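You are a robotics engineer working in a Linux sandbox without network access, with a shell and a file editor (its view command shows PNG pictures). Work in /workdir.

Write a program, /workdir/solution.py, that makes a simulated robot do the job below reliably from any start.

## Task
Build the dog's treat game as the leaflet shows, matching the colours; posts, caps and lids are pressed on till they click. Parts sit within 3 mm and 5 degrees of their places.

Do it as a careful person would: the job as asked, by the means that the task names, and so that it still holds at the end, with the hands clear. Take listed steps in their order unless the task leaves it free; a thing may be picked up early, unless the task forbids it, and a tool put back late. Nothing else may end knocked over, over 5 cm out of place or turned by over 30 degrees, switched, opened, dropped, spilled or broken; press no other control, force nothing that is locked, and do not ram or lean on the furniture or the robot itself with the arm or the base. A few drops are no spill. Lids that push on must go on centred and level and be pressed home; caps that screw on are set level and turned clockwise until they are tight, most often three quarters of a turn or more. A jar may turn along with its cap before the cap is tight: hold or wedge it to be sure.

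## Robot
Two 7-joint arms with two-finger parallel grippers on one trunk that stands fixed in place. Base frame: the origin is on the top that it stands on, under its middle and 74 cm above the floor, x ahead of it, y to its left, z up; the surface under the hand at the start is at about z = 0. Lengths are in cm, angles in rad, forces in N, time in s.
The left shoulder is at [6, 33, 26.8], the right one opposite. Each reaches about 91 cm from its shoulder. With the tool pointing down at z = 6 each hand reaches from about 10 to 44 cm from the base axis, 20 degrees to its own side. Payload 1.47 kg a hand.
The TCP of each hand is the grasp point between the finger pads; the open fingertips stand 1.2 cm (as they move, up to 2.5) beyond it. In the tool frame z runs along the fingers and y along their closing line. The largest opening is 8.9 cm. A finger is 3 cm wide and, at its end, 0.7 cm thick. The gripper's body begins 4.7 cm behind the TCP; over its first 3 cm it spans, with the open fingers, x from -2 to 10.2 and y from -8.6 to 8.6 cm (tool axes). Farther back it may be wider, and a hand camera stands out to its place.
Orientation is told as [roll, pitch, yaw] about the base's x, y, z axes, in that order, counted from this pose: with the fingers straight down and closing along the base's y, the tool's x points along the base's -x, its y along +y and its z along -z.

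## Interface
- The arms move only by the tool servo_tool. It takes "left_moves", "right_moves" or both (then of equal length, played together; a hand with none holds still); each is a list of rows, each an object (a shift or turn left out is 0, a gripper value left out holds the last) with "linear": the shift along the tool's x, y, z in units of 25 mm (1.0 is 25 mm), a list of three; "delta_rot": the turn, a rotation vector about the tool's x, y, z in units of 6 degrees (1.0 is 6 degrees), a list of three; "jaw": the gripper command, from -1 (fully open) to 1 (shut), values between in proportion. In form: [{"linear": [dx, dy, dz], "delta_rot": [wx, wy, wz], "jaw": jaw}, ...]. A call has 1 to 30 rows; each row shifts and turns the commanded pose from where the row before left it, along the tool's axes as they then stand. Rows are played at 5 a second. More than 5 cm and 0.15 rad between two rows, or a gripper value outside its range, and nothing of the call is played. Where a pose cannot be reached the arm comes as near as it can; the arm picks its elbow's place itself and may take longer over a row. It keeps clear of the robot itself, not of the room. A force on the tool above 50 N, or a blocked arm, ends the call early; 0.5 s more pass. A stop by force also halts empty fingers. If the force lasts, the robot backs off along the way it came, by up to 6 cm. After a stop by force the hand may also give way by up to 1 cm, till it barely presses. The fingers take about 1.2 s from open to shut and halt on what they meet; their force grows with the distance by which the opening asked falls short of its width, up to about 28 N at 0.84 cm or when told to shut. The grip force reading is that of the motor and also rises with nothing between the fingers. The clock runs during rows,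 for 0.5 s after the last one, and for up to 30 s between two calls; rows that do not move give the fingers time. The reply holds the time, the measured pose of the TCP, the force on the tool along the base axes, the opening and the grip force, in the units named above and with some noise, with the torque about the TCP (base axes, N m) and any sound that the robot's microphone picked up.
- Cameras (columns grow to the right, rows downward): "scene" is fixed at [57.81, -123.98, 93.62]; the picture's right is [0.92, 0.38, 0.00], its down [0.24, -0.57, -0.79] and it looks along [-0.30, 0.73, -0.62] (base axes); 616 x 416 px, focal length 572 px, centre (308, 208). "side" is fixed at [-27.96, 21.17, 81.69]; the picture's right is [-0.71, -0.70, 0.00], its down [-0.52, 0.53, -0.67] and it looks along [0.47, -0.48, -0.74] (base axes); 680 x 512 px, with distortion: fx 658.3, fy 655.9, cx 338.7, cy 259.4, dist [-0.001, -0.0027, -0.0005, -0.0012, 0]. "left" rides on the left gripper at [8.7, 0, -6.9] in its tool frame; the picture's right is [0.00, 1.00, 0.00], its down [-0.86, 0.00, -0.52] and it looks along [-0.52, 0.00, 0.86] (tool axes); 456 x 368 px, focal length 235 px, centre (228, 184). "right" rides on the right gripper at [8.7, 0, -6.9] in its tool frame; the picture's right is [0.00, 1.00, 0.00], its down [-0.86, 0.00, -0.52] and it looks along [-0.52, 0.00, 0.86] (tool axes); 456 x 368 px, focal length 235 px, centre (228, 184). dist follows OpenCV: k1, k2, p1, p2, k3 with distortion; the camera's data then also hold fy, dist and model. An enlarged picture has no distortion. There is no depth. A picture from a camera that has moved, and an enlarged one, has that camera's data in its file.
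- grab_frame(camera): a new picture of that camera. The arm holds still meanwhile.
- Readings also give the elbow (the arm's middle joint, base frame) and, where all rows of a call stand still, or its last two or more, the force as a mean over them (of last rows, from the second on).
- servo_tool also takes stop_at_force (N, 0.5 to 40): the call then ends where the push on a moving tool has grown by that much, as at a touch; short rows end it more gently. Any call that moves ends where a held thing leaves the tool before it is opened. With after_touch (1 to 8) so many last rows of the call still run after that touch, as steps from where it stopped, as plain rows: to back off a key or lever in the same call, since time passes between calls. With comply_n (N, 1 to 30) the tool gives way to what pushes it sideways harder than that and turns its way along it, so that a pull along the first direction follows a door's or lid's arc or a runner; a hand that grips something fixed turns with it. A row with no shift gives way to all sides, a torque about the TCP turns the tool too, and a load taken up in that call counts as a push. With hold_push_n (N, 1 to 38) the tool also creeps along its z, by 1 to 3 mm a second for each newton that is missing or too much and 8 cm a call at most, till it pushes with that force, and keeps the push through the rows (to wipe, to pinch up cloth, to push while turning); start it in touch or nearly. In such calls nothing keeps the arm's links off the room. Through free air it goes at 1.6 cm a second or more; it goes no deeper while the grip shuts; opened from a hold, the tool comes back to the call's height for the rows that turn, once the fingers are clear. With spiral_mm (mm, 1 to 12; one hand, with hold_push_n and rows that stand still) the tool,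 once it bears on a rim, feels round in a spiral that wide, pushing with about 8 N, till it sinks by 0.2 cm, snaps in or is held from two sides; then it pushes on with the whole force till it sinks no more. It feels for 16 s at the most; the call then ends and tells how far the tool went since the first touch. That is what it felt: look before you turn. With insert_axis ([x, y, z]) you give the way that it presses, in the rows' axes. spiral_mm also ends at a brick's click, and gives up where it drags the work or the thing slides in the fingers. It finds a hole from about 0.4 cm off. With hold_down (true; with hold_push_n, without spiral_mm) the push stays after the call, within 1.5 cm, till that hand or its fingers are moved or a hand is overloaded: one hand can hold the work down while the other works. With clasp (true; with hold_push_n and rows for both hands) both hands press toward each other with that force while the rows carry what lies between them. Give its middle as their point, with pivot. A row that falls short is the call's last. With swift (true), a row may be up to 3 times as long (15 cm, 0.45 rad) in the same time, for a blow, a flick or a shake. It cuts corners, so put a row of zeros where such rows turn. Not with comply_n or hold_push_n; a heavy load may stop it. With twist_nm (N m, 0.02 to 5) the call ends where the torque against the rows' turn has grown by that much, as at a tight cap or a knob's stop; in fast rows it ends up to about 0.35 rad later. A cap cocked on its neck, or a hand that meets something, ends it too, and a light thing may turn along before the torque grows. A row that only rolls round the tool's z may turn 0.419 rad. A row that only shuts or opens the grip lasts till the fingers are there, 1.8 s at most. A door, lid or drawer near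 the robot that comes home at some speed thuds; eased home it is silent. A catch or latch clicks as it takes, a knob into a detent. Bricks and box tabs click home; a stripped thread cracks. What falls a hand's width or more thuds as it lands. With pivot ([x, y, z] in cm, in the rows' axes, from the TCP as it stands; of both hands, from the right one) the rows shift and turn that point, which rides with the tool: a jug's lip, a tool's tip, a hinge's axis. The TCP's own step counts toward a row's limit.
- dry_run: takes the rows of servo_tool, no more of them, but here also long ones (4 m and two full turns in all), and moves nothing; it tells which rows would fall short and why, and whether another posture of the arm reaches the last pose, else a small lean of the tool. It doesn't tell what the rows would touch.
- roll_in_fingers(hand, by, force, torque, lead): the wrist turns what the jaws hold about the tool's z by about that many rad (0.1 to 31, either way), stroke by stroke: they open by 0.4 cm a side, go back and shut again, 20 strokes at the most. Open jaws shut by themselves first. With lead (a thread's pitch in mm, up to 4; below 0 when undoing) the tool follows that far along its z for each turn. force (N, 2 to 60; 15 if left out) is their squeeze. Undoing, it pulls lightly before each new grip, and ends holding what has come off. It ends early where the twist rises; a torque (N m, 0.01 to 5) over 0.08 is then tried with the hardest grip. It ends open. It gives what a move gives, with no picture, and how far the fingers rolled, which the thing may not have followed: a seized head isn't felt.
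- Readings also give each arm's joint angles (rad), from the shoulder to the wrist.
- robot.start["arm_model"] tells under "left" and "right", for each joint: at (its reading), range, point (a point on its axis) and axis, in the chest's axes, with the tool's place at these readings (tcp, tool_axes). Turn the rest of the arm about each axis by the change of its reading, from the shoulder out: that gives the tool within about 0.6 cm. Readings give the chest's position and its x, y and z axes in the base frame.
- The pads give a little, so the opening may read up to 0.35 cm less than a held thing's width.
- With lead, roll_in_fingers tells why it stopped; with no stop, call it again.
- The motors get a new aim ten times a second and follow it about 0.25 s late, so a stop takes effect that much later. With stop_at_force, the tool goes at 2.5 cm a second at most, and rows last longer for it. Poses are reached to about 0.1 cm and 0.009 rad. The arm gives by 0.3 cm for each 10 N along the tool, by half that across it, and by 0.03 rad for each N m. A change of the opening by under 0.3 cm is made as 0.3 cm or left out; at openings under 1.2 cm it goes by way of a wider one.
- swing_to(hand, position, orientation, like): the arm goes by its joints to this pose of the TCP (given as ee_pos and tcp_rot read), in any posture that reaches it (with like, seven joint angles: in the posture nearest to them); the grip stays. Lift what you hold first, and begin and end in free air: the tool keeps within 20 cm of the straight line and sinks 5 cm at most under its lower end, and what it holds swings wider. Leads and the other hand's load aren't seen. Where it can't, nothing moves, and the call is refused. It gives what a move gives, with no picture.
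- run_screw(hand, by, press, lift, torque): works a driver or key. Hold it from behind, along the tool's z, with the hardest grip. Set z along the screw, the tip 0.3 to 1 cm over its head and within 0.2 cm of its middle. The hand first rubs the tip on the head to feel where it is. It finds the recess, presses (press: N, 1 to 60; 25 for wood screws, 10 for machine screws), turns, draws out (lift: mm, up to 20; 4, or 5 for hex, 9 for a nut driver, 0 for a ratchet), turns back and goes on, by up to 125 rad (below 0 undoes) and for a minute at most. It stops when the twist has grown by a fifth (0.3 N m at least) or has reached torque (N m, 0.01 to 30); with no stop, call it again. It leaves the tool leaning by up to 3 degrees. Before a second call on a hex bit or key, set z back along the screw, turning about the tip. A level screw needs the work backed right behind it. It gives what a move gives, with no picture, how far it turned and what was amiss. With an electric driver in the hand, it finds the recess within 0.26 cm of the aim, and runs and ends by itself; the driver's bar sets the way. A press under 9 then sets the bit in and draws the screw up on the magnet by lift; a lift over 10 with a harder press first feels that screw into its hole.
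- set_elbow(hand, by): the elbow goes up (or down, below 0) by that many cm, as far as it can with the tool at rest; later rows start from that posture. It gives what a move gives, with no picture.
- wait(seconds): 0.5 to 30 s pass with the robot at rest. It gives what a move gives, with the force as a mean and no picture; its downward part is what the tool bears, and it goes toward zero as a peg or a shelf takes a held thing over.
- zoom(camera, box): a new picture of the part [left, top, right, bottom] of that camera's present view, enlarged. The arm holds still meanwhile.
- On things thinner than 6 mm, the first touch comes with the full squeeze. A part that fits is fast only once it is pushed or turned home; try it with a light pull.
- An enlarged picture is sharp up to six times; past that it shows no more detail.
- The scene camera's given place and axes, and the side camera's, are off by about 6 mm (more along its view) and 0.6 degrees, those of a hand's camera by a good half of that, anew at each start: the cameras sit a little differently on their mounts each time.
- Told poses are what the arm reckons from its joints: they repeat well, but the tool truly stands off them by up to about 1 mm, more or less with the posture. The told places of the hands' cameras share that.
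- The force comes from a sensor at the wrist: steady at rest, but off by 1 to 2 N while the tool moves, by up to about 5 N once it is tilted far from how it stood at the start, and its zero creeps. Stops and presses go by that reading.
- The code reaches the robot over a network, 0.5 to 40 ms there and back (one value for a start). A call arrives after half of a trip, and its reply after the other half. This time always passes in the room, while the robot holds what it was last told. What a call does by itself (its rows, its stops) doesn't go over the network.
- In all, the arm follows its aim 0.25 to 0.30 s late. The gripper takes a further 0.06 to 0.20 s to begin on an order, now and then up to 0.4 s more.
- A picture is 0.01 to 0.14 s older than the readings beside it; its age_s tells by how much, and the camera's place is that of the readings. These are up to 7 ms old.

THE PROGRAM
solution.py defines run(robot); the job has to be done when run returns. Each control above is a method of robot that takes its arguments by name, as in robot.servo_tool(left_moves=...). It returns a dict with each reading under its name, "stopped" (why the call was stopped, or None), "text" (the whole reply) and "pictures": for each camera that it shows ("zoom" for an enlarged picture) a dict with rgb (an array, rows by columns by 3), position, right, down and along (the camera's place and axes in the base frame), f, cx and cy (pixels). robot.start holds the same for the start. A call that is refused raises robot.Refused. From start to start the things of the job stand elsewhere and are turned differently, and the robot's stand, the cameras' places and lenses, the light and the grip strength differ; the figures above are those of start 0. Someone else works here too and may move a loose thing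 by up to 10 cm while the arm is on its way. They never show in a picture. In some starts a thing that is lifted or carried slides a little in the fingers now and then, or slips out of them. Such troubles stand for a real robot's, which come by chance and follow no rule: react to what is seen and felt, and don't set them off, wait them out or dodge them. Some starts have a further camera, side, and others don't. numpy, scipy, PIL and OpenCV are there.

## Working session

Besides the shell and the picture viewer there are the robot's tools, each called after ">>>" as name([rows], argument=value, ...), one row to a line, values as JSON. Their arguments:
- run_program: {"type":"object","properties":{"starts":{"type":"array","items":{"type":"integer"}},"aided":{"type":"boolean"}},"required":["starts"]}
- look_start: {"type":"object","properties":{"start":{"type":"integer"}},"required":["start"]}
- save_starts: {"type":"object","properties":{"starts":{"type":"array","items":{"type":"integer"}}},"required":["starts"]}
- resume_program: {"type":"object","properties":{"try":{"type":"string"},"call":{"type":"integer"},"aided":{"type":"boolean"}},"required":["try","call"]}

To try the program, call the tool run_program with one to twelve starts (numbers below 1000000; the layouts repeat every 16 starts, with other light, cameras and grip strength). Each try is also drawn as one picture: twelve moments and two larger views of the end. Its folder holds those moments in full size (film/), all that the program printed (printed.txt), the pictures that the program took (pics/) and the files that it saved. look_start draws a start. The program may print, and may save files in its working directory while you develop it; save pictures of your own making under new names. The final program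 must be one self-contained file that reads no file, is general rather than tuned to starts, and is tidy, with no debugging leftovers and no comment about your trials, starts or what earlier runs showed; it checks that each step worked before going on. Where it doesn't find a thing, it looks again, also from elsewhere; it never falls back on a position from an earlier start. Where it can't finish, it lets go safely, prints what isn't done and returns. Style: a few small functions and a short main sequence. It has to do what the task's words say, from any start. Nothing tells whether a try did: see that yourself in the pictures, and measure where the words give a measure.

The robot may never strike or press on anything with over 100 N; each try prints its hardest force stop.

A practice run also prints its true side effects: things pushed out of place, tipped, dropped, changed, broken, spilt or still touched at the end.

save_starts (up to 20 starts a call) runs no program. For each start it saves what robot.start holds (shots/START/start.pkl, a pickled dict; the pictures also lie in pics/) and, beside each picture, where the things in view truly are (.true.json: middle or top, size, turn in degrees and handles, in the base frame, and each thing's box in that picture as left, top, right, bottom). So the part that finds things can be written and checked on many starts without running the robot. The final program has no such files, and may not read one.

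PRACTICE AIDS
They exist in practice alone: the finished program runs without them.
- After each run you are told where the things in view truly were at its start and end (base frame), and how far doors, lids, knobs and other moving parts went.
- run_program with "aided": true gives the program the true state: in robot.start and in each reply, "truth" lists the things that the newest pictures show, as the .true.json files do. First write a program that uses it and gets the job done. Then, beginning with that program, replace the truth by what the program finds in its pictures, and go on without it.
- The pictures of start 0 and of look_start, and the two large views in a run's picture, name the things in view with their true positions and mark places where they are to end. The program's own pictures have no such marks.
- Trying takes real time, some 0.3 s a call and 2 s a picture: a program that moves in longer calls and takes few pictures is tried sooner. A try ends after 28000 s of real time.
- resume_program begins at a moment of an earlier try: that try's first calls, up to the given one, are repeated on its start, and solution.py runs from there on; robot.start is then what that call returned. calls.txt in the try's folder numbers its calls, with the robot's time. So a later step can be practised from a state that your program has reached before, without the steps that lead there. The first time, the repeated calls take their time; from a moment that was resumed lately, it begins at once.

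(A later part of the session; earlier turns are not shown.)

```bash
cd /workdir; cat src/c_vision.py
```

```text
# ---------------------------------------------------------------- seeing

# Typical values of log(red / green) and log(blue / green).
COLOURS = {
    'grey': [(0, 0), (-0.07, 0.04), (0.04, -0.08), (-0.06, 0.2)],
    'table': [(-0.16, 0.09), (-0.24, 0.17)],
    'wood': [(0.14, -0.24), (0.21, -0.38), (0.28, -0.5)],
    'red': [(0.55, 0.02), (0.95, -0.1)],
    'orange': [(0.38, -0.33), (0.46, -0.62), (0.56, -0.95)],
    'yellow': [(0.11, -0.6), (0.16, -1.05)],
    'green': [(-0.45, -0.28), (-0.8, -0.52)],
    'blue': [(-0.29, 0.38), (-0.58, 0.54)],
}


def camera_pose(picture):
    axes = np.array([picture['right'], picture['down'], picture['along']]).T
    return pose(picture['position'], Rotation.from_matrix(axes).as_rotvec())


def sample(image, uv):
    uv = np.float32(uv)
    flat = uv.reshape(-1, uv.shape[-2], 2)
    values = [cv2.remap(image, flat[i:i + 30000], None, cv2.INTER_LINEAR) for i in range(0, len(flat), 30000)]
    return np.concatenate(values).reshape(uv.shape[:-1] + image.shape[2:])


class View:
    """A picture with its camera, and each pixel's colour by name."""

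    def __init__(self, picture, arm=None):
        self.arm, self.told = arm, camera_pose(picture)
        self.f, self.centre = picture['f'], np.array([picture['cx'], picture['cy']]) - 0.5
        self.rgb = cv2.GaussianBlur(np.float32(picture['rgb']), (0, 0), 0.7)
        self.size = np.array(self.rgb.shape[1::-1])
        log = np.log(self.rgb + 6)
        a, b = log[..., 0] - log[..., 1], log[..., 2] - log[..., 1]
        table = np.hypot(a + 0.19, b - 0.12) < 0.13
        if table.mean() > 0.2:      # the table's known hue takes out the camera's colour cast
            a, b = a - np.median(a[table]) - 0.2, b - np.median(b[table]) + 0.12
        nearest = np.argmin([np.min([np.hypot(a - p, b - q) for p, q in typical], 0)
                             for typical in COLOURS.values()], 0)
        self.maps = {name: np.float32(nearest == i) for i, name in enumerate(COLOURS)}
        self.maps['pale'] = np.log(self.rgb.min(2) + 10) / 0.3
        fingers = [moved(arm.pose, box(*ranges)) for ranges in finger_boxes(arm.gap + 0.2)] if arm else []
        self.fingers = [faces_of(corners) for corners in fingers]
        self.clear = np.ones(self.size[::-1], np.float32)   # 0 where the fingers hide the scene
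        for corners in fingers and [*fingers, np.vstack(fingers[2::3])]:
            cv2.fillConvexPoly(self.clear, self.polygon(corners), 0)

    def camera(self):
        return self.told @ self.arm.mount_error if self.arm else self.told

    def project(self, points):
        q = moved(inv(self.camera()), points)
        return q[..., :2] / np.maximum(q[..., 2:], 0.5) * self.f + self.centre

    def shows(self, uv, margin=3):
        return ((uv > margin) & (uv < self.size - 1 - margin)).all(-1)

    def sees(self, thing):
        """The share of the thing that is in the picture and not behind the fingers."""
        return sample(self.clear, self.project(moved(thing.pose, thing.corners))).mean()

    def scale(self, point):
        """Pixels for each cm at that point."""
        return self.f / norm(point - self.told[:3, 3])

    def polygon(self, points):
        return cv2.convexHull(np.int32(np.clip(self.project(points), -3e4, 3e4).round()))

    def paint(self, things):
        """For each pixel the number of the colour that these things should give it."""
        image, eye = np.zeros(self.size[::-1], np.uint8), self.told[:3, 3]
        for thing in sorted(things, key=lambda thing: (thing.name != 'board', -norm(thing.centre() - eye))):
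            for piece in thing.pieces if thing.name != 'tube' else []:
                number = 0 if piece.hole else list(COLOURS).index(piece.colour)
                cv2.fillConvexPoly(image, self.polygon(moved(thing.pose, piece.corners)), number)
        return image

    def outline(self, thing, others):
        """Yields each piece's colour, the points of its outline that should show, and their outward normals."""
        painted = self.paint([thing, *others])
        solids = self.fingers + [other.hull() for other in others if norm(other.centre() - thing.centre()) < 30]
        for piece in [piece for piece in thing.pieces if (abs(thing.pose[2, 2]) > 0.7) in piece.shows]:
            uv = self.project(moved(thing.pose, piece.corners))
            order = cv2.convexHull(np.float32(uv), returnPoints=False)[:, 0]
            uv, corners = uv[order], piece.corners[np.r_[order, order[0]]]
            length = np.r_[0, np.cumsum(norm(np.diff(corners, axis=0), axis=1))]
            along = np.arange(0.1, length[-1], max(0.2, length[-1] / 150))
            points = np.column_stack([np.interp(along, length, c) for c in corners.T])
            way = (np.roll(uv, -1, 0) - uv)[np.searchsorted(length, along) - 1]
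            normals = way[:, ::-1] * (1, -1) / (norm(way, axis=1)[:, None] + 1e-9) * (-1 if piece.hole else 1)
            placed = moved(thing.pose, points)
            uv = self.project(placed)
            keep = self.shows(uv, 5)
            for faces in solids:
                keep &= ~hides(faces, self.camera()[:3, 3], placed)
            if piece.colour != 'pale':
                beside = np.int32((uv + 3 * normals)[keep].round())
                keep[keep] = painted[beside[:, 1], beside[:, 0]] != list(COLOURS).index(piece.colour)
            if keep.any():
                yield piece.colour, points[keep], normals[keep]

    def edges(self, uv, normals, colour, reach):
        """Where that colour ends along each normal, within reach pixels, and whether it does."""
        steps = np.arange(-reach - 3, reach + 3.1, 0.5)
        rays = uv[:, None] + normals[:, None] * steps[:, None]
        values = sample(self.maps[colour], rays)
        drop = np.clip(values[:, :-6] - values[:, 6:], 0, None)
        best = np.argmax(np.minimum(drop, 1) * (1 - 0.5 * (steps[3:-3] / (reach + 2)) ** 2) + 0.01 * drop, 1)
        found = drop[np.arange(len(uv)), best] > (0.2 if colour == 'pale' else 0.45)
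        rgb = sample(self.rgb, rays)
        contrast, at = norm(rgb[:, 2:] - rgb[:, :-2], axis=2) ** 3, steps[3:-3][best]
        for _ in range(2):
            weights = contrast * (abs(steps[1:-1] - at[:, None]) <= 1.6) + 1e-9
            at = weights @ steps[1:-1] / weights.sum(1)
        return uv + normals * at[:, None], found & self.shows(uv + normals * at[:, None])

    def evidence(self, colour, known, around):
        """For each pixel: 1 where it speaks for a further thing of that colour, -1 where against."""
        maps = self.maps
        if colour == 'pale':
            scale, pale = self.scale(around), maps['pale']
            usual = cv2.medianBlur(np.uint8(pale * 12), min(int(12 * scale), 250) | 1) / np.float32(12)
            white = np.uint8(pale > np.median(pale[self.clear > 0]) + 1.2)
            _, labels, stats, _ = cv2.connectedComponentsWithStats(white)
            large = cv2.dilate(white * (stats[labels, cv2.CC_STAT_AREA] > 90 * scale ** 2), np.ones((5, 5)))
            paler = (pale - usual) * (maps['table'] + maps['grey']) * (1 - large)
            return np.clip(cv2.dilate(paler, np.ones((3, 3))) * 2 - 0.5, -0.5, 1) * self.clear
        votes = 1.2 * maps[colour] - 0.2 - 0.8 * (maps['table'] + (colour != 'wood') * maps['wood'])
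        taken = np.uint8(self.paint(known) == list(COLOURS).index(colour))
        return votes * (cv2.dilate(taken, np.ones((5, 5))) == 0) * self.clear


# How far a thing may be off its expected pose: shifts along x, y and z, and turns about them.
ON_TABLE = (1, 1, 0.05, 0.003, 0.003, 0.3)
ROUGHLY = (1, 1, 0.3, 0.05, 0.05, 0.3)
ANYHOW = (1.5, 1.5, 1.5, 0.3, 0.3, 0.3)
SEATED = (0.1, 0.1, 0.1, 0.015, 0.015, 0.03)
IN_HAND = (0.5, 0.1, 0.3, 0.01, 0.1, 0.02)


def fit(thing, views, others, spread, reach=0.6, axes=np.eye(4), riders=(), camera_spread=()):
    """Moves the thing till its outline lies on the edges seen; returns the share of it that does.

    The riders move along and count as a part of it. With camera_spread the error in the mounting
    of the views' camera is found too.
    """
    frame, spread = pose(thing.centre(), turn_of(axes)), np.r_[spread, camera_spread]
    start, x, share = inv(frame) @ thing.pose, np.zeros(len(spread)), 0.

    def misses(x):
        thing.pose = frame @ pose(x[:3], x[3:6]) @ start
        if camera_spread:
            views[0].arm.mount_error = pose(x[6:9], x[9:])
        return np.concatenate([((view.project(moved(member.pose, points)) - edges) * normals).sum(1)
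                               for view, member, points, normals, edges in seen]) / scales

    def residuals(x):
        miss, soft = misses(x), np.maximum(reach / 5, 0.4 / scales)
        tamed = np.sign(miss) * soft * np.sqrt(np.log1p((miss / soft) ** 2))
        return np.r_[tamed / np.maximum(0.015, 0.3 / scales) * np.sqrt(30 / len(miss)), x / spread]

    for reach in (reach, reach / 2, 0.2, 0.1):
        seen, scales, wanted = [], [], 0
        for view, member in product(views, (thing, *riders)):
            scale = view.scale(member.centre())
            rest = [other for other in (thing, *others) if other is not member]
            for colour, points, normals in view.outline(member, rest):
                uv = view.project(moved(member.pose, points))
                edges, found = view.edges(uv, normals, colour, max(2, round(reach * scale)))
                seen.append((view, member, points[found], normals[found], edges[found]))
                scales += [scale] * found.sum()
                wanted += len(points)
        if len(scales) < 12:
            return 0.
        scales = np.array(scales)
        x = least_squares(residuals, x, x_scale=spread, max_nfev=25, ftol=1e-4).x
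        share = np.sum(abs(misses(x)) < np.maximum(0.06, 1.2 / scales)) / wanted
    return share


def probes(thing, rest):
    """Groups of points on the thing: the colour that should show, the points, and how to sum them up."""
    if thing.name == 'tube':
        wall = lathe((2.07, 10), n=14) if abs(rest[2, 2]) > 0.7 else box((-1.4, 0, 1.4), [0], (2, 4, 6, 8, 9.4))
        pins = box((-3.8, -2.9, -2.4, 2.4, 2.9, 3.8), [0], [6.5])
        return [('pale', points, np.mean) for points in (wall, lathe((1.5, 0.5), n=8), pins)]
    groups = []
    for piece in thing.pieces:
        middle = piece.corners.mean(0)
        corners = piece.corners[::max(1, len(piece.corners) // 12)] - middle
        if piece.colour == thing.colour:
            points = np.vstack([middle + corners * size for size in (0.85, 0.55, 0.2)])
            groups += [(piece.colour, points, np.mean)] * (3 if thing.name == 'board' else 1)
        elif not piece.hole:
            groups.append((piece.colour, middle + lathe((1.2, 0), (1.9, 0), (2.6, 0), n=8), np.max))
    return groups


def search(thing, views, others, around, radius, rest=np.eye(4), heights=(0,), least=0.2):
    """Yields the likeliest poses of the thing lying like rest at one of these heights, best first."""
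    groups = probes(thing, rest)
    votes = [{colour: view.evidence(colour, others, around) for colour in {group[0] for group in groups}}
             for view in views]
    line = np.arange(-radius, radius, 1.2 if thing.name == 'board' else 0.5)
    places = box(line + around[0], line + around[1], heights)
    for other in others:
        places = places[outside(other.hull(), places + (0, 0, 1)).max(1) > 0.8]

    def scores(places, T, groups):
        total, weight = 0., 0.6
        for view, vote in zip(views, votes):
            for colour, points, sum_up in groups:
                uv = view.project(places[:, None] + moved(T, points))
                total += sum_up(sample(vote[colour], uv), 1) / len(groups)
                weight += sample(view.clear, uv).mean(1) / len(groups)
        return total / weight

    colour, points, _ = groups[0]
    if thing.name != 'tube' or abs(rest[2, 2]) < 0.7:
        points = points.mean(0) + (points - points.mean(0))[::2] * 0.4
    places = places[np.argsort(-scores(places, rest, [(colour, points, np.mean)]))[:500 * min(4, len(heights))]]
    symmetry = thing.kind.symmetry if abs(rest[2, 2]) > 0.7 else 1
    turns = [turn(z=yaw) @ rest for yaw in np.arange(0, 2 * np.pi / symmetry, np.pi / 18)] if symmetry else [rest]
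    table = np.array([scores(places, T, groups) for T in turns])
    least = max(least, 0.7 * table.max())
    log('   search', thing, table.max())  #D
    for _ in range(3):
        i, j = np.unravel_index(np.argmax(table), table.shape)
        if table[i, j] > least:
            yield pose(places[j]) @ turns[i]
        table[:, norm(places - places[j], axis=1) < 5] = 0


def fit_best(thing, starts, views, *arguments, **options):
    """Fits the thing from each of these poses and keeps the best; one that is mostly hidden counts less."""
    results = [(0., thing.pose)]
    for thing.pose in starts:
        share = fit(thing, views, *arguments, **options)
        results.append((share * min(1, max(view.sees(thing) for view in views) / 0.6), thing.pose))
    share, thing.pose = max(results, key=lambda result: result[0])
    return share


def orient(part, views):
    """Of the poses with the same outline, gives the part the one whose slot or hollow is seen where it should be."""
    def score(T):
        total = 0.
        for view, (normal, hollow, solid) in product(views, marks(part.name)):
            ray = view.told[:3, 3] - moved(T, hollow[0])
            uv = view.project(moved(T, [hollow, solid]))
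            a, b = np.log(sample(view.rgb, uv).max(2) + 10)
            total += (max(0, T[:3, :3] @ normal @ ray / norm(ray) - 0.1) * sample(view.clear, uv).mean()
                      * (min(np.median(abs(a - b)), 0.3) - 0.08))
        return total

    flip = shift(z=part.height) @ turn(x=np.pi)
    poses = [part.pose @ T for T in (np.eye(4), turn(z=np.pi / 2), flip, flip @ turn(z=np.pi / 2))]
    log('orient', part, np.array([score(T) for T in poses]))  #D
    part.pose = max(poses[:4 if part.name == 'post' else 3], key=lambda T: score(T) + 0.01 * (T is poses[0]))
```

```bash
cd /workdir; cat src/d_arm.py src/e_bench.py
```

```text
# ---------------------------------------------------------------- the arms

class Trouble(Exception):
    """A step did not work; it may be tried again after a new look."""


def rows_along(poses, step, bend):
    """Rows of servo_tool that lead through the poses, in whole mm and half degrees as the arm takes them."""
    rows, now = [], poses[0]
    for a, b in zip(poses, poses[1:]):
        change = inv(a) @ b
        n = int(max(norm(change[:3, 3]) / step, norm(turn_of(change)) / bend)) + 1
        for share in np.arange(1, n + 1) / n:
            rest = inv(now) @ a @ pose(change[:3, 3] * share, turn_of(change) * share)
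            way, degrees = (rest[:3, 3] * 10).round() / 10, (np.degrees(turn_of(rest)) * 2).round() / 2
            rows.append({'linear': (way / 2.5).tolist(), 'delta_rot': (degrees / 6).tolist()})
            now = now @ pose(way, np.radians(degrees))
    return rows


class Arm:
    REACH = 63.5    # from the shoulder to the wrist

    def __init__(self, robot, side):
        self.robot, self.side = robot, side
        self.sign = 1 if side == 'left' else -1
        self.shoulder = np.array([6., 33. * self.sign, 0.])
        self.mount_error, self.calibrated, self.parked, self.clicks = np.eye(4), False, False, 0
        self.held = None    # the pose of what it holds, in the tool's frame
        self.read(robot.start)

    def read(self, reply):
        def reading(name):
            return np.array(reply[f'{self.side}_{name}'])
        self.pose = pose(reading('ee_pos'), Rotation.from_euler('xyz', reading('tcp_rot')).as_rotvec()) @ turn(y=np.pi)
        self.gap, self.joints = float(reading('finger_gap')), reading('joint angles')
        self.clicks += 'snap' in reply['text']
        log_reply(self, reply)  #D

    def call(self, control, **arguments):
        """Uses one of the robot's controls; returns why it was cut short, if it was."""
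        try:
            reply = getattr(self.robot, control)(**arguments)
        except self.robot.Refused as refusal:
            raise Trouble(str(refusal)) from refusal
        self.read(reply)
        if self.held is not None and (self.gap < 1 or 'left the tool' in str(reply['stopped'])):
            self.held = None
            raise Trouble('it slipped out of the fingers')
        return reply['stopped']

    def play(self, rows, **options):
        self.parked = False
        for i in range(0, len(rows), 30):
            stopped = self.call('servo_tool', **{self.side + '_moves': rows[i:i + 30]}, **options)
            if stopped:
                return stopped

    def move(self, *poses, step=3.5, bend=0.13, **options):
        return self.play(rows_along([self.pose, *poses], step, bend), **options)

    def go(self, *poses, **options):
        """Moves through free air, and makes sure of arriving."""
        stopped = self.move(*poses, **options)
        if stopped or norm((self.pose - poses[-1])[:3, 3]) > 0.8:
            raise Trouble(stopped or f'the {self.side} hand fell short of its aim')

    def grip(self, gap):
        self.play([{'jaw': float(np.clip(1 - 2 * gap / 8.9, -1, 1))}])

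    def look(self):
        self.call('wait', seconds=0.6)
        return View(self.robot.grab_frame(camera=self.side)['pictures'][self.side], self)

    def zoom(self, view, points, margin=0.8):
        """An enlarged picture of these points; view is the camera's present one."""
        uv = np.clip(view.project(points), 0, view.size)
        span = np.ptp(uv, axis=0) + 2 * margin * view.scale(points.mean(0))
        size = view.size * np.clip((span / view.size).max(), 0.2, 1)
        corner = np.clip((uv.min(0) + uv.max(0) - size) / 2, 0, view.size - size)
        reply = self.robot.zoom(camera=self.side, box=[int(v) for v in (*corner, *(corner + size))])
        return View(reply['pictures']['zoom'], self)

    def polar(self, T):
        """Radius, azimuth and height about the shoulder; the wrist's twist; the fingers' lean."""
        x, y, z = T[:3, 3] - self.shoulder
        azimuth = np.arctan2(y, x)
        R = turn(z=-azimuth) @ T @ turn(x=np.pi)
        axis = np.cross((0, 0, 1), R[:3, 2])
        lean = axis * np.arccos(np.clip(R[2, 2], -1, 1)) / max(norm(axis), 1e-9)
        return np.r_[np.hypot(x, y), azimuth, z, turn_of(turn(*-lean) @ R)[2], lean[:2]]

    def from_polar(self, radius, azimuth, z, twist=0., lean_x=0., lean_y=0.):
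        return (pose(self.shoulder, (0, 0, azimuth)) @ pose((radius, 0, z), (lean_x, lean_y, 0))
                @ turn(z=twist) @ turn(x=np.pi))

    def wrist(self, T):
        """Where the wrist's middle joint stands for this pose of the tool."""
        point, along = moved(T, (0, 0, -24.7)), T[:3, 2]
        inward = (self.shoulder - point) * (1, 1, 0)
        inward -= along * (inward @ along)
        return point + 7.6 * inward / norm(inward)

    def stretch(self, T):
        """How far out and how far up from the shoulder the wrist then is."""
        x, y, z = moved(turn(z=-heading_of(T[:3, 3] - self.shoulder)), self.wrist(T) - self.shoulder)
        return np.sign(x) * np.hypot(x, y), z - 26.8

    def headroom(self, T):
        """How far the hand can rise from this pose."""
        out, up = self.stretch(T)
        return np.sqrt(max(self.REACH ** 2 - out ** 2, 0)) - up

    def strain(self, T):
        """A cost for poses that twist the wrist, stretch the arm, or fold it till the elbow must swing aside."""
        (out, up), twist = self.stretch(T), self.polar(T)[3]
        swing = np.interp(np.hypot(out, up), (10.3, 12, 15), (0.6, 0.35, 0))
        if out < 7 or np.hypot(out, up) < 10.3 or abs(twist) + swing > 2.75 or self.headroom(T) < 15:
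            return np.inf
        return 0.2 * twist ** 2 + 10 * swing + max(0, out - 48) / 10

    def arc(self, start, goal, height):
        """Poses that lead up to height, or as near as the arm can, round the shoulder and down to goal."""
        a, b = self.polar(start), self.polar(goal)
        if start is self.pose:
            wound = self.sign * self.joints[6]
            a[3] = wound + wrap(a[3] - wound)
        a[2], b[2] = max(a[2], height), max(b[2], height)
        poses = [self.from_polar(*v) for v in np.linspace(a, b, 9)]
        return [shift(z=min(0, self.headroom(T))) @ T for T in poses] + [goal]

    def travel(self, goal, height=32.):
        self.go(*self.arc(self.pose, goal, height))

    def reaches(self, poses):
        rows = rows_along([self.pose, *poses], step=100, bend=3)
        try:
            return 'every row is in reach' in self.robot.dry_run(**{self.side + '_moves': rows})['text']
        except self.robot.Refused:
            return False

    def raise_elbow(self):
        self.call('set_elbow', hand=self.side, by=30)

    def untangle(self):
        """Swings back to the plain posture if the upper arm or the wrist has turned over."""
        if max(abs(self.joints[[2, 4]])) > 1.7:
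            azimuth = np.clip(self.polar(self.pose)[1], -1.5, 1.5)
            self.call('swing_to', hand=self.side, position=self.from_polar(38, azimuth, 42)[:3, 3].tolist(),
                      orientation=[0, 0, wrap(azimuth + np.pi)], like=[azimuth, -0.3, 0, 1.6, 0, 1.9, 0])

    def park(self, away_from):
        spots = [self.from_polar(28, azimuth * self.sign, 45) for azimuth in (0.25, 0.7, 1.2)]
        self.travel(next((T for T in spots if norm((T[:3, 3] - away_from)[:2]) > 36), spots[-1]), height=42)
        self.parked = True


# ---------------------------------------------------------------- what stands where

class Bench:
    """The arms, the kit as last seen, and the pictures that show which space is free."""

    def __init__(self, robot):
        self.robot = robot
        self.arms = [Arm(robot, side) for side in ('left', 'right')]
        self.arm = self.arms[0]     # the one in use
        self.board, self.parts = Thing('board', 'wood'), parts_in_order()
        self.overviews = []

    def others(self, thing):
        return [other for other in (self.board, *self.parts) if other is not thing and other.pose is not None]

    def seat(self, part):
        return self.board.pose @ part.place

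    def in_place(self, part, shift_limit, turn_limit):
        errors = [inv(T) @ part.pose @ shift(*part.middle) for T in alike(part, self.seat(part))]
        error = min(errors, key=lambda T: norm(turn_of(T)))
        log('error', part, error[:3, 3] - part.middle, np.degrees(turn_of(error)))  #D
        return (norm(error[:3, 3] - part.middle) < shift_limit
                and norm(turn_of(error)[:3 if part.kind.symmetry else 2]) < turn_limit)

    def use(self, arm):
        for other in self.arms:
            if other is not arm and not other.parked:
                self.arm = other
                other.park(self.board.centre())
        self.arm = arm
        return arm

    def overview(self, point, aside=0.):
        """A picture of that spot from high above, from so far to the side."""
        def cost(arm):
            distance = arm.polar(pose(point))[0]
            return 0.2 * abs(distance - 36) + max(0, distance - 58) + 8 * arm.parked

        arm = self.use(min(self.arms, key=cost))
        distance, azimuth = arm.polar(pose(point))[:2]
        radius, lean = (np.interp(distance, (15, 30, 52, 72), v) for v in ((33, 37, 44, 60), (-0.1, 0.05, 0.45, 0.5)))
        arm.travel(arm.from_polar(radius, np.clip(azimuth + aside / (radius + 6), -2, 2), 36, 0, 0, -lean), 36)
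        return arm.look()

    def close_ups(self, points):
        """Enlarged pictures of these points from two sides."""
        return [self.arm.zoom(view, points) for view in (self.overview(points.mean(0), aside) for aside in (-17, 17))]

    def fit_board(self, views, spread=ON_TABLE, **options):
        """Finds the board anew near where it was, with the posts and caps that are fast on it."""
        board = self.board
        board.pose = before = pose((*board.pose[:2, 3], 0), (0, 0, heading_of(board.pose[:, 0])))
        riders = [part for part in self.parts if part.clicked and part.name != 'lid']
        share = fit(board, views, self.others(board), spread, riders=riders, **options)
        log_fit(self, board, views, share)  #D
        if share < 0.55:
            board.pose = before
        return share >= 0.55

    def look_at_board(self):
        view = self.overview(self.board.centre())
        if not self.fit_board([view], spread=ROUGHLY, reach=2):
            self.board.pose = next(search(self.board, [view], [], self.board.centre(), 25), self.board.pose)
            if not self.fit_board([view], spread=ROUGHLY, reach=2):
                raise Trouble('the board was not made out')
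        return view

    def calibrate(self, arm):
        """Finds how the hand's camera sits on its mount, from pictures of the board."""
        arm.grip(0)
        views = []
        for x, twist in ((-8, -1.5), (8, -1.5), (0, 0), (8, 1.5), (-8, 1.5)):
            spot = self.board.pose @ shift(x, 2, BOARD_TOP)
            arm.travel(arm.from_polar(*arm.polar(spot)[:2], 21, twist), 21 if views else 32)
            views.append(arm.look())
            views.append(arm.zoom(views[-1], moved(spot, square(5, 0))))
        if not self.fit_board(views, spread=(1, 1, 0.01, 0.001, 0.001, 0.1), reach=1.2,
                              camera_spread=(0.4, 0.4, 0.4, 0.01, 0.01, 0.01)):
            arm.mount_error = np.eye(4)
            raise Trouble('the board is not where it was')
        arm.calibrated = True
        log('mount', arm.mount_error[:3, 3], np.degrees(turn_of(arm.mount_error)))  #D

    def find(self, part, views, around, radius):
        """Looks for a loose part where it was, or standing near by; it keeps its old pose if it is not seen."""
        before, others = part.pose, self.others(part)
        starts = [] if before is None else [before]
        starts += [T @ turn(z=yaw) for T in search(part, views, others, around, radius)
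                   for yaw in ((0, 0.5, -0.5) if part.name == 'post' else (0,))]
        views = [view for view in views if view.arm.calibrated] or views
        share = fit_best(part, starts, views, others, ON_TABLE)
        log('find', part, share, None if part.pose is None else part.centre())  #D
        if share < 0.45:
            part.pose = before
        return share >= 0.45

    def unseen(self, points):
        """The share of these points that no overview showed to be free."""
        return np.mean(sum(sample(view.free, view.project(points)) for view in self.overviews) < 0.5)

    def crowding(self, arm, T, gap, part):
        """A cost for how near the hand comes to other things, and to space that was not seen to be free."""
        points = moved(T, hand_points(gap))
        if arm.wrist(T)[2] < 22:
            points = np.vstack([points, arm.wrist(T) + box(*[(-4, 0, 4)] * 3)])
        cost = np.inf if points[:, 2].min() < 0.1 else 0.
        for other in self.others(part):
            near = points[norm(points - other.centre(), axis=1) < norm(other.corners - other.middle, axis=1).max() + 3]
            if len(near):
                room = outside(other.hull(), near).max(1).min()
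                cost += 2 * max(0, 1.5 - room) ** 2 + 30 * (room < 0.2)
        points = points[points[:, 2] < 27][::3]
        return cost + (20 * self.unseen(points) if len(points) else 0)


def find_board(bench):
    """Looks out from both hands and from the fixed cameras, turning further till the board shows."""
    robot, board, views = bench.robot, bench.board, []
    for arm in bench.arms:
        arm.move(shift(z=np.clip(34 - arm.pose[2, 3], 0, max(0, arm.headroom(arm.pose)))) @ arm.pose)
        arm.grip(0)
    for azimuth in (0, 0.6, -0.4):
        for bench.arm in bench.arms:
            bench.arm.travel(bench.arm.from_polar(33, azimuth * bench.arm.sign, 45, 0, 0, -0.54), 42)
            bench.arm.raise_elbow()
            views.append(bench.arm.look())
        views += [View(robot.grab_frame(camera=name)['pictures'][name])
                  for name in ('scene', 'side') if name in robot.start['pictures']]
        board.pose = next(search(board, views, [], np.array([35, 0, 0]), 75, least=0.35), None)
        if board.pose is not None:
            return views
    raise Trouble('the board was not found')


def survey(bench):
    """Finds the board and the parts round it."""
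    views = find_board(bench)
    views += [bench.overview(moved(bench.board.pose, (x, -4, 0))) for x in (28, -28)]
    views.append(bench.look_at_board())
    bench.calibrate(bench.arm)
    for part in bench.parts:
        bench.find(part, [view for view in views if view.arm], bench.board.centre(), 60)
    for view in views:
        table = cv2.morphologyEx(view.maps['table'], cv2.MORPH_OPEN, np.ones((5, 5)))
        view.free = np.maximum(table, cv2.dilate(np.float32(view.paint(bench.others(None)) > 0), np.ones((7, 7))))
    bench.overviews = views


def examine(bench, part, view):
    """Makes out from two more sides how the part lies that was glimpsed in this view."""
    views = [view] + bench.close_ups(part.centre() + square(norm(part.corners - part.middle, axis=1).max() + 3, -3, 3))
    others, starts = bench.others(part), [part.pose]
    for rest in part.rests():
        starts += list(search(part, views, others, part.centre(), 6, rest, np.arange(0, 15, 0.9)))[:1]
    starts += [T @ turn(x=lean) for T in starts[1:] for lean in (0.35, -0.35) if part.name != 'tube']
    fit_best(part, starts, views, others, ANYHOW, reach=1.2)
    share = fit(part, views, others, ANYHOW)
    orient(part, views[1:])
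    log_fit(bench, part, views, share, part.pose)  #D
    if part.lowest() < 0.4:
        part.pose = shift(z=-part.lowest()) @ part.pose
    return share > 0.45


def locate(bench, part):
    """Looks for a part that may lie anywhere and anyhow: first where it was, then round the board."""
    bench.arm.grip(0)
    bench.look_at_board()
    part.rest_on(None)
    last = bench.seat(part) if part.pose is None else part.pose
    ring = moved(bench.board.pose, np.vstack([(0, 0, 0), lathe((28, 0), n=6), lathe((50, 0), n=8)]))
    ring = [spot for spot in ring if not bench.unseen(spot[None])]
    for spot in [last[:3, 3] * (1, 1, 0), *sorted(ring, key=lambda spot: norm(spot - last[:3, 3]))]:
        view, others = bench.overview(spot), bench.others(part)
        starts = [T for rest in part.rests() for T in search(part, [view], others, spot, 35, rest, (0, BOARD_TOP, 14))]
        if (fit_best(part, [bench.seat(part), *starts], [view], others, ON_TABLE) > 0.3
                and examine(bench, part, view)):
            break
    else:
        part.pose = last
        raise Trouble('it was not found')
    if bench.in_place(part, 0.5, 0.1):
        part.rest_on(bench.board)
    else:
        part.clicked = False
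```

```bash
cd /workdir; cat src/f_plan.py src/g_steps.py
```

```text
# ---------------------------------------------------------------- planning

@dataclass
class Plan:
    arm: Arm
    grasp: np.ndarray       # the tool's pose at the part
    release: np.ndarray     # the tool's pose at the part's new place
    final: bool             # whether that is its place in the game, or a stop on the table


def hold(part):
    """The width between the fingers and the height down to which they take the part."""
    return (5., 0.25) if part.name == 'cup' and not part.upright() else (part.kind.width, part.kind.grip)


def tilt_of(up):
    """The tilt of the hand at which this direction in the tool's frame points up."""
    return np.arctan2(up[0], -up[2])


def lowest_tip(T, gap):
    return moved(T, box(*finger_boxes(gap)[0]))[:, 2].min()


def grasps(part):
    """Yields poses of the tool that take the part, each with a cost."""
    width, grip = hold(part)
    frame = part.pose
    if frame[2, 2] < -0.7 and part.name != 'cup':
        frame = frame @ shift(z=part.height) @ turn(x=np.pi)
    if part.name == 'tube':
        yaws = [half + off for half in (0, np.pi) for off in (0, 0.3, -0.3)]
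    else:
        yaws = np.arange(0, 2 * np.pi, np.pi / (2 if part.kind.symmetry else 6))
        yaws += 0 if part.kind.symmetry or abs(frame[2, 2]) > 0.99 else heading_of(frame[2])
    for yaw, tilt in product(yaws, np.array([0, 0.15, -0.15, 0.3, -0.3, 0.45, -0.52, 0.6, 0.75, 1.05])):
        T = frame @ turn(z=yaw) @ hand_pose((0, 0, 0), 0)
        angle = wrap(tilt - tilt_of(T[2]))
        if abs(T[2, 1]) > 0.5 or abs(angle) > 2.2:
            continue
        tips = (1.2 * np.sin(angle), 0, grip + 1.4 * abs(np.sin(angle)) + max(0, -np.cos(angle)))
        T = frame @ turn(z=yaw) @ hand_pose(tips, 0, angle) @ shift(z=-tip_depth(width))
        T = shift(z=max(0, part.lowest() + 0.15 - lowest_tip(T, width))) @ T
        repeats = sum(norm((T - old)[:3, :3]) < 0.5 and norm((T - old)[:3, 3]) < 2.5 for old in part.grasps_tried)
        yield T, 10 * abs(tilt) + 10 * abs(T[2, 1]) + 2 * abs(np.sin(2 * yaw)) * (part.name == 'tube') + 4 * repeats


def into_game(bench, part, arm, grasp):
    """The poses of the tool that put the part, so grasped, in its place, each with a cost."""
    held = inv(grasp) @ part.pose
    if not part.upright() or abs(tilt_of(held[:, 2])) > 0.8:
        return []
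    return [(T @ inv(held), 0) for T in alike(part, bench.seat(part))]


def free_spots(bench, part, arm):
    """Yields radius and azimuth of spots on the table where the arm can set the part down, each with a cost."""
    seat = bench.seat(part)[:3, 3]
    builder = min(bench.arms, key=lambda other: norm(other.shoulder - seat))
    for radius, azimuth in product((30, 36, 42, 49, 55), np.arange(-1.6, 1.7, 0.16)):
        spot = arm.from_polar(radius, azimuth, 0)[:3, 3]
        room = min(outside(other.hull(), spot + (0, 0, 1)).max() for other in bench.others(part))
        if room > 5 and not bench.unseen(spot + lathe((0, 0), (4, 0), (8, 0), n=8)):
            yield radius, azimuth, (max(0, 10 - room) + 0.05 * norm(spot - part.centre()) + 0.05 * norm(spot - seat)
                                    + max(0, norm(spot - builder.shoulder) - 56))


def onto_table(bench, part, arm, grasp, spots):
    """Yields poses of the tool that set the part down, turned toward upright as far as the hand can, with costs."""
    held, now = inv(grasp) @ part.pose, tilt_of(grasp[2])
    needed = wrap(tilt_of(held[:, 2]) - now)
    for turned in (needed, 0, np.pi / 2, -np.pi / 2):
        tilt, left = now + turned, abs(wrap(needed - turned))
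        T = hand_pose((0, 0, 0), 0, tilt)
        height = -moved(T @ held, part.corners)[:, 2].min()
        fall = max(0, 0.15 - height - lowest_tip(T, hold(part)[0]))
        if -1.1 < tilt < 1.3 and fall < 0.8 and (turned == needed or left < abs(needed) + 0.01 > 0.5):
            for radius, azimuth, cost in spots:
                if radius >= 30 + 18 * tilt:
                    yield (arm.from_polar(radius, azimuth, height + fall, 0, 0, -tilt),
                           cost + 12 * left + 5 * fall + 2 * abs(tilt))


def cheapest(bench, part, arm, releases):
    """The best few of these poses of the tool, with their whole costs."""
    options = sorted(((T, cost + arm.strain(T)) for T, cost in releases), key=lambda option: option[1])[:24]
    options = [(T, cost + bench.crowding(arm, T, hold(part)[0] + 1, part)) for T, cost in options if cost < np.inf]
    return sorted([option for option in options if option[1] < np.inf], key=lambda option: option[1])[:3]


def plans(bench, part, final):
    """Ways to move the part, the one with the most room and the least strain first."""
    takes = [(cost + arm.strain(T) + 3 * arm.parked, arm, T) for T, cost in grasps(part) for arm in bench.arms]
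    spots = {arm: [] if final else list(free_spots(bench, part, arm)) for arm in bench.arms}
    options = []
    for cost, arm, grasp in sorted(takes, key=lambda take: take[0]):
        enough = min([total + 10 for total, _ in options], default=np.inf)
        if cost < enough:
            cost += bench.crowding(arm, grasp, hold(part)[0] + 2, part)
        if cost < enough:
            releases = into_game(bench, part, arm, grasp) if final else onto_table(bench, part, arm, grasp, spots[arm])
            options += [(cost + more, Plan(arm, grasp, T, final)) for T, more in cheapest(bench, part, arm, releases)]
    for total, plan in options: plan.total = total  #D
    return [plan for _, plan in sorted(options, key=lambda option: option[0])[:25]]


def plan_move(bench, part):
    """Plans to take the part to its place or, where no hand can do that, to stand it on a better spot."""
    for final in (True, False):
        for plan in plans(bench, part, final):
            arm = bench.use(plan.arm)
            if arm.reaches([*arm.arc(arm.pose, before(plan.grasp), 32), plan.grasp,
                            *arm.arc(plan.grasp, plan.release, 30)]):
                log('plan', part, arm.side, plan.total, final, arm.polar(plan.grasp), arm.polar(plan.release))  #D
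                return plan
            log('no reach', arm.side, plan.total, arm.polar(plan.grasp), arm.polar(plan.release))  #D
    raise Trouble('no hand can move it')


def before(grasp):
    return grasp @ shift(z=-9)


# ---------------------------------------------------------------- the steps

def aim(bench, part):
    """Brings an open hand over the part and returns a plan that rests on a close look at it."""
    plan = plan_move(bench, part)
    for _ in range(4):
        arm = plan.arm
        if not arm.calibrated:
            bench.calibrate(arm)
        arm.grip(hold(part)[0] + 2)
        arm.travel(before(plan.grasp))
        view = arm.look()
        if not bench.find(part, [view], part.centre(), 13):
            raise Trouble('it is not where it was')
        for other in bench.others(part)[1:]:
            if not other.base and view.sees(other) > 0.8:
                bench.find(other, [view], other.centre(), 12)
        close = arm.zoom(view, moved(part.pose, part.corners))
        share = fit(part, [close], bench.others(part), ON_TABLE, reach=0.4)
        orient(part, [close])
        log_fit(bench, part, [close], share)  #D
        plan = plan_move(bench, part)
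        change = inv(arm.pose) @ before(plan.grasp)
        if share > 0.4 and plan.arm is arm and norm(change[:3, 3]) < 2.5 and norm(turn_of(change)) < 0.4:
            return plan
    raise Trouble('it was not made out')


def pick(bench, part, plan):
    """Takes the part, if a last look still shows it between the fingers, and lifts it a little."""
    arm, (width, grip), expected = plan.arm, hold(part), part.pose
    part.grasps_tried.append(plan.grasp)
    arm.grip(width + 2)
    arm.go(before(plan.grasp))
    arm.go(plan.grasp @ shift(z=-4), stop_at_force=6)
    share = fit(part, [arm.look()], bench.others(part), ON_TABLE)
    change, part.pose = norm(part.centre() - moved(expected, part.middle)), expected
    log('last look', share, change)  #D
    if share < 0.3 or change > 0.6:
        raise Trouble('it is not where it was')
    arm.go(plan.grasp, step=0.5, stop_at_force=5)
    arm.grip(0)
    if abs(arm.gap - width) > 0.45:
        raise Trouble(f'the fingers closed to {arm.gap:.1f} cm')
    held = inv(arm.pose) @ part.pose
    arm.held = shift(y=-moved(held, (0, 0, grip + 1))[1]) @ held
    if arm.move(shift(z=3) @ arm.pose, step=1, stop_at_force=8):
        arm.held = None
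        raise Trouble('it is stuck')


def carry(bench, part, goal):
    """Carries the part just high enough to clear the kit, and higher where the way was not seen to be free."""
    arm = bench.arm
    height = 17 + norm(moved(arm.held, part.corners), axis=1).max()
    if any(bench.crowding(arm, T, part.kind.width, part) > 1 for T in arm.arc(arm.pose, goal, height)[:-1]):
        height = 33
    log('carry', height)  #D
    try:
        arm.travel(goal, height)
    finally:
        part.pose = pose(arm.pose[:3, 3] * (1, 1, 0)) if arm.held is None else arm.pose @ arm.held


def let_go(arm, part, room):
    part.pose, arm.held = arm.pose @ arm.held, None
    arm.grip(arm.gap + room)
    arm.go(arm.pose @ shift(z=-4), shift(z=4) @ arm.pose @ shift(z=-4.5), step=2)


def set_down(bench, part, release):
    arm = bench.arm
    carry(bench, part, shift(z=8) @ release)
    arm.raise_elbow()
    arm.go(shift(z=1.5) @ release, step=2, stop_at_force=6)
    arm.move(shift(z=-0.3) @ release, step=0.2, stop_at_force=2.5)
    log('set down', (arm.pose - release)[:3, 3], arm.joints)  #D
    let_go(arm, part, 1.6)
    if part.pose[2, 2] > 0.8:
        part.pose = pose(part.centre() * (1, 1, 0), (0, 0, heading_of(part.pose[:, 0])))
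    part.pose = shift(z=-part.lowest()) @ part.pose


def mate_of(bench, part):
    """The post that a cap goes on, or the tube that a lid goes on."""
    name = {'cap': 'post', 'lid': 'tube'}.get(part.name)
    return next((other for other in bench.parts if other.name == name and other.place[0, 3] == part.place[0, 3]), None)


def sight(bench, part):
    """From above its place, measures how the part lies in the hand and where exactly it has to go."""
    arm, mate = bench.arm, mate_of(bench, part)
    view = arm.look()
    part.pose = arm.pose @ arm.held
    close = arm.zoom(view, moved(part.pose, part.corners))
    share = fit(part, [close], bench.others(part), IN_HAND, axes=arm.pose)
    if part.name == 'post':
        orient(part, [close])
    log_fit(bench, part, [close], share, inv(arm.pose) @ part.pose, arm.held)  #D
    if share < 0.4 or not part.upright():
        raise Trouble('it was not made out in the hand')
    arm.held = inv(arm.pose) @ part.pose
    below = arm.zoom(view, moved(bench.seat(part), square(3, part.kind.depth)))
    if not bench.fit_board([view, below], spread=(1, 1, 0.1, 0.003, 0.003, 0.1)):
        raise Trouble('the board is not where it was')
    if part.name == 'post':
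        fit(bench.board, [below], bench.others(bench.board), (0.2, 0.2, 0.01, 0.001, 0.001, 0.001), 0.2)
        log_fit(bench, bench.board, [below], 0.)  #D
    seat = bench.seat(part)
    if mate:
        share = fit(mate, [below], bench.others(mate), (0.3, 0.3, 0.03, 0.02, 0.003, 0.01), 0.4, seat)
        log_fit(bench, mate, [below], share, inv(bench.seat(mate)) @ mate.pose)  #D
        if share > 0.4:
            seat[:2, 3] = moved(mate.pose, (0, 0, mate.height))[:2]
    return seat


def insert(arm, part, seat, attempt):
    """Dips one edge of the leaning part in, draws it against the wall, rights it and lowers it."""
    kind, held = part.kind, arm.held
    if kind.symmetry:
        seat = max(alike(part, seat), key=lambda T: np.trace(T.T[:3, :3] @ (arm.pose @ held)[:3, :3]))
    else:
        held = held @ turn(z=heading_of((inv(arm.pose @ held) @ seat)[:, 0]))
    ways = [(1, 0, 0), (-1, 0, 0)] if part.name == 'lid' else list(square(0.5 ** 0.5, 0))
    inward = 1 if arm.stretch(seat @ inv(held))[0] > 35 else -1
    way = np.array(sorted(ways, key=lambda way: inward * norm(moved(seat, way) - arm.shoulder))[attempt % 2])
    edge, lean = shift(*way * abs(kind.edge)), 0.11 * bool(kind.edge)
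    mouth = seat @ shift(z=kind.depth) @ edge

    def at(lean, aside, height):
        return (mouth @ shift(*way * aside * np.sign(kind.edge)) @ shift(z=height)
                @ turn(*np.cross((0, 0, 1), way) * lean) @ inv(held @ edge))

    def height():
        return (inv(mouth) @ arm.pose @ held @ edge)[2, 3]

    def where(what):  #D
        T = inv(mouth) @ arm.pose @ held @ edge  #D
        log(what, way, T[:3, 3] * 10, np.degrees(turn_of(T)))  #D
    arm.go(at(0, 0, height()), at(0, 0, 4), at(lean, -0.22, 2), step=2)
    arm.go(at(lean, -0.22, 0.5), step=0.5)
    where('over')  #D
    if kind.edge:
        arm.move(at(lean, -0.22, -0.45), step=0.1, stop_at_force=3)
        where('dipped')  #D
        dip = height()
        arm.move(at(lean, 0.18, dip), at(0, 0.18, dip), step=0.1, bend=0.02, stop_at_force=10)
        where('righted')  #D
    arm.move(at(0, 0, min(height(), 0.5) - 0.1), at(0, 0, -kind.depth - 0.4), step=0.2,
             stop_at_force=15 if kind.press_gap else 4)
    where('lowered')  #D
    return height() < -0.5 * kind.depth


def put_in(bench, part, release):
    """Brings the held part to its place in the game."""
    arm, clicks = bench.arm, bench.arm.clicks
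    back = release[:3, 2] / release[2, 2] if part.kind.press_gap else np.array([0, 0, 1])
    above = shift(*back * part.kind.hover) @ shift(z=part.kind.depth) @ release
    carry(bench, part, above)
    for attempt in range(4):
        if insert(arm, part, sight(bench, part), attempt):
            part.base, part.clicked = bench.board, arm.clicks > clicks
            return let_go(arm, part, 1.2)
        arm.go(shift(z=above[2, 3] - arm.pose[2, 3]) @ arm.pose, above, step=2)
    raise Trouble('it did not go in')


def press_home(bench, part):
    """Presses on the part with the fingertips, harder each time, till it clicks."""
    arm, gap, clicks = bench.arm, part.kind.press_gap, bench.arm.clicks
    top = np.r_[moved(part.pose, (0, 0, part.height))[:2], part.kind.seat + part.height]
    row = heading_of(bench.board.pose[:, 0])
    quarter = np.pi / 2 * round(wrap(heading_of(arm.pose[:, 0]) - row) / (np.pi / 2))
    home = hand_pose(top + (0, 0, tip_depth(gap)), row + quarter)
    arm.grip(gap)
    arm.travel(shift(z=2) @ home, arm.pose[2, 3])
    for force in (22, 32, 40):
        arm.move(shift(z=-1.8) @ home, step=0.2, stop_at_force=force)
        log('pressed', force, arm.pose[2, 3] - home[2, 3], arm.clicks - clicks)  #D
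        if arm.clicks > clicks:
            part.clicked = True
            break
    arm.go(shift(z=6) @ home, step=2)


def seen_in_place(bench, part, views):
    part.pose = seat = min(alike(part, bench.seat(part)), key=lambda T: norm(T - part.pose))
    share = fit(part, views, bench.others(part), SEATED, reach=0.4)
    log_fit(bench, part, views, share)  #D
    good, part.pose = share > 0.5 and bench.in_place(part, 0.3, np.radians(5)), seat
    return good


def build_in(bench, part):
    """Puts the part in its place, standing it up on the table first if need be, and checks it there."""
    for _ in range(6):
        if not part.base:
            plan = aim(bench, part)
            pick(bench, part, plan)
            (put_in if plan.final else set_down)(bench, part, plan.release)
    if not part.base:
        raise Trouble('it did not stand up')
    if part.kind.press_gap and not part.clicked:
        press_home(bench, part)
    arm = bench.arm
    view = arm.look()
    bench.fit_board([view])
    if not seen_in_place(bench, part, [arm.zoom(view, moved(bench.seat(part), part.corners))]):
        raise Trouble('it does not sit in its place')
    if part.kind.press_gap and not part.clicked:
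        raise Trouble('it did not click')
    arm.go(shift(z=max(0, 26 - arm.pose[2, 3])) @ arm.pose)
    arm.raise_elbow()


def withdraw(bench, part):
    """After trouble: frees the hand, setting down what it still holds, and lifts it clear."""
    arm = bench.arm
    arm.call('wait', seconds=1.5)
    if arm.held is None and 0.5 < arm.gap < 7:
        arm.grip(arm.gap + 1.5)
    if arm.pose[2, 3] < 28:
        back = arm.pose @ shift(z=-4 * (arm.held is None))
        arm.move(back, shift(z=min(31 - back[2, 3], arm.headroom(back))) @ back, step=2)
    arm.untangle()
    arm.raise_elbow()
    if arm.held is not None:
        part.pose = arm.pose @ arm.held
        releases = onto_table(bench, part, arm, arm.pose, list(free_spots(bench, part, arm)))
        for release, _ in cheapest(bench, part, arm, releases):
            if arm.reaches(arm.arc(arm.pose, release, 30)):
                return set_down(bench, part, release)
        raise Trouble('there is no free spot to set it down')


def persist(bench, step, part=None, tries=8):
    """Does the step, starting afresh after any trouble; tells whether it got done."""
    for attempt in range(tries):
        try:
            if attempt:
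                withdraw(bench, part)
            if part and (attempt or part.pose is None):
                locate(bench, part)
            step(bench, part) if part else step(bench)
            return True
        except Trouble as trouble:
            print(f'{part or "the kit"}: {trouble}')
            log('TROUBLE', part, trouble)  #D
    return False


def out_of_place(bench):
    """The caps, lids and cups that a last look from two sides does not show in their places."""
    bench.arm.grip(0)
    views = bench.close_ups(moved(bench.board.pose, box((-14.5, 14.5), (-8.5, 8.5), (0, 14))))
    bench.fit_board(views)
    return [part for part in bench.parts if part.name in ('cap', 'lid', 'cup') and not seen_in_place(bench, part, views)]


def run(robot):
    bench = Bench(robot)
    persist(bench, survey, tries=3)
    for part in bench.parts:
        log('=====', part)  #D
        if not persist(bench, build_in, part):
            return
    log('out of place', out_of_place(bench))
    for arm in bench.arms:
        arm.park(bench.board.centre())
```

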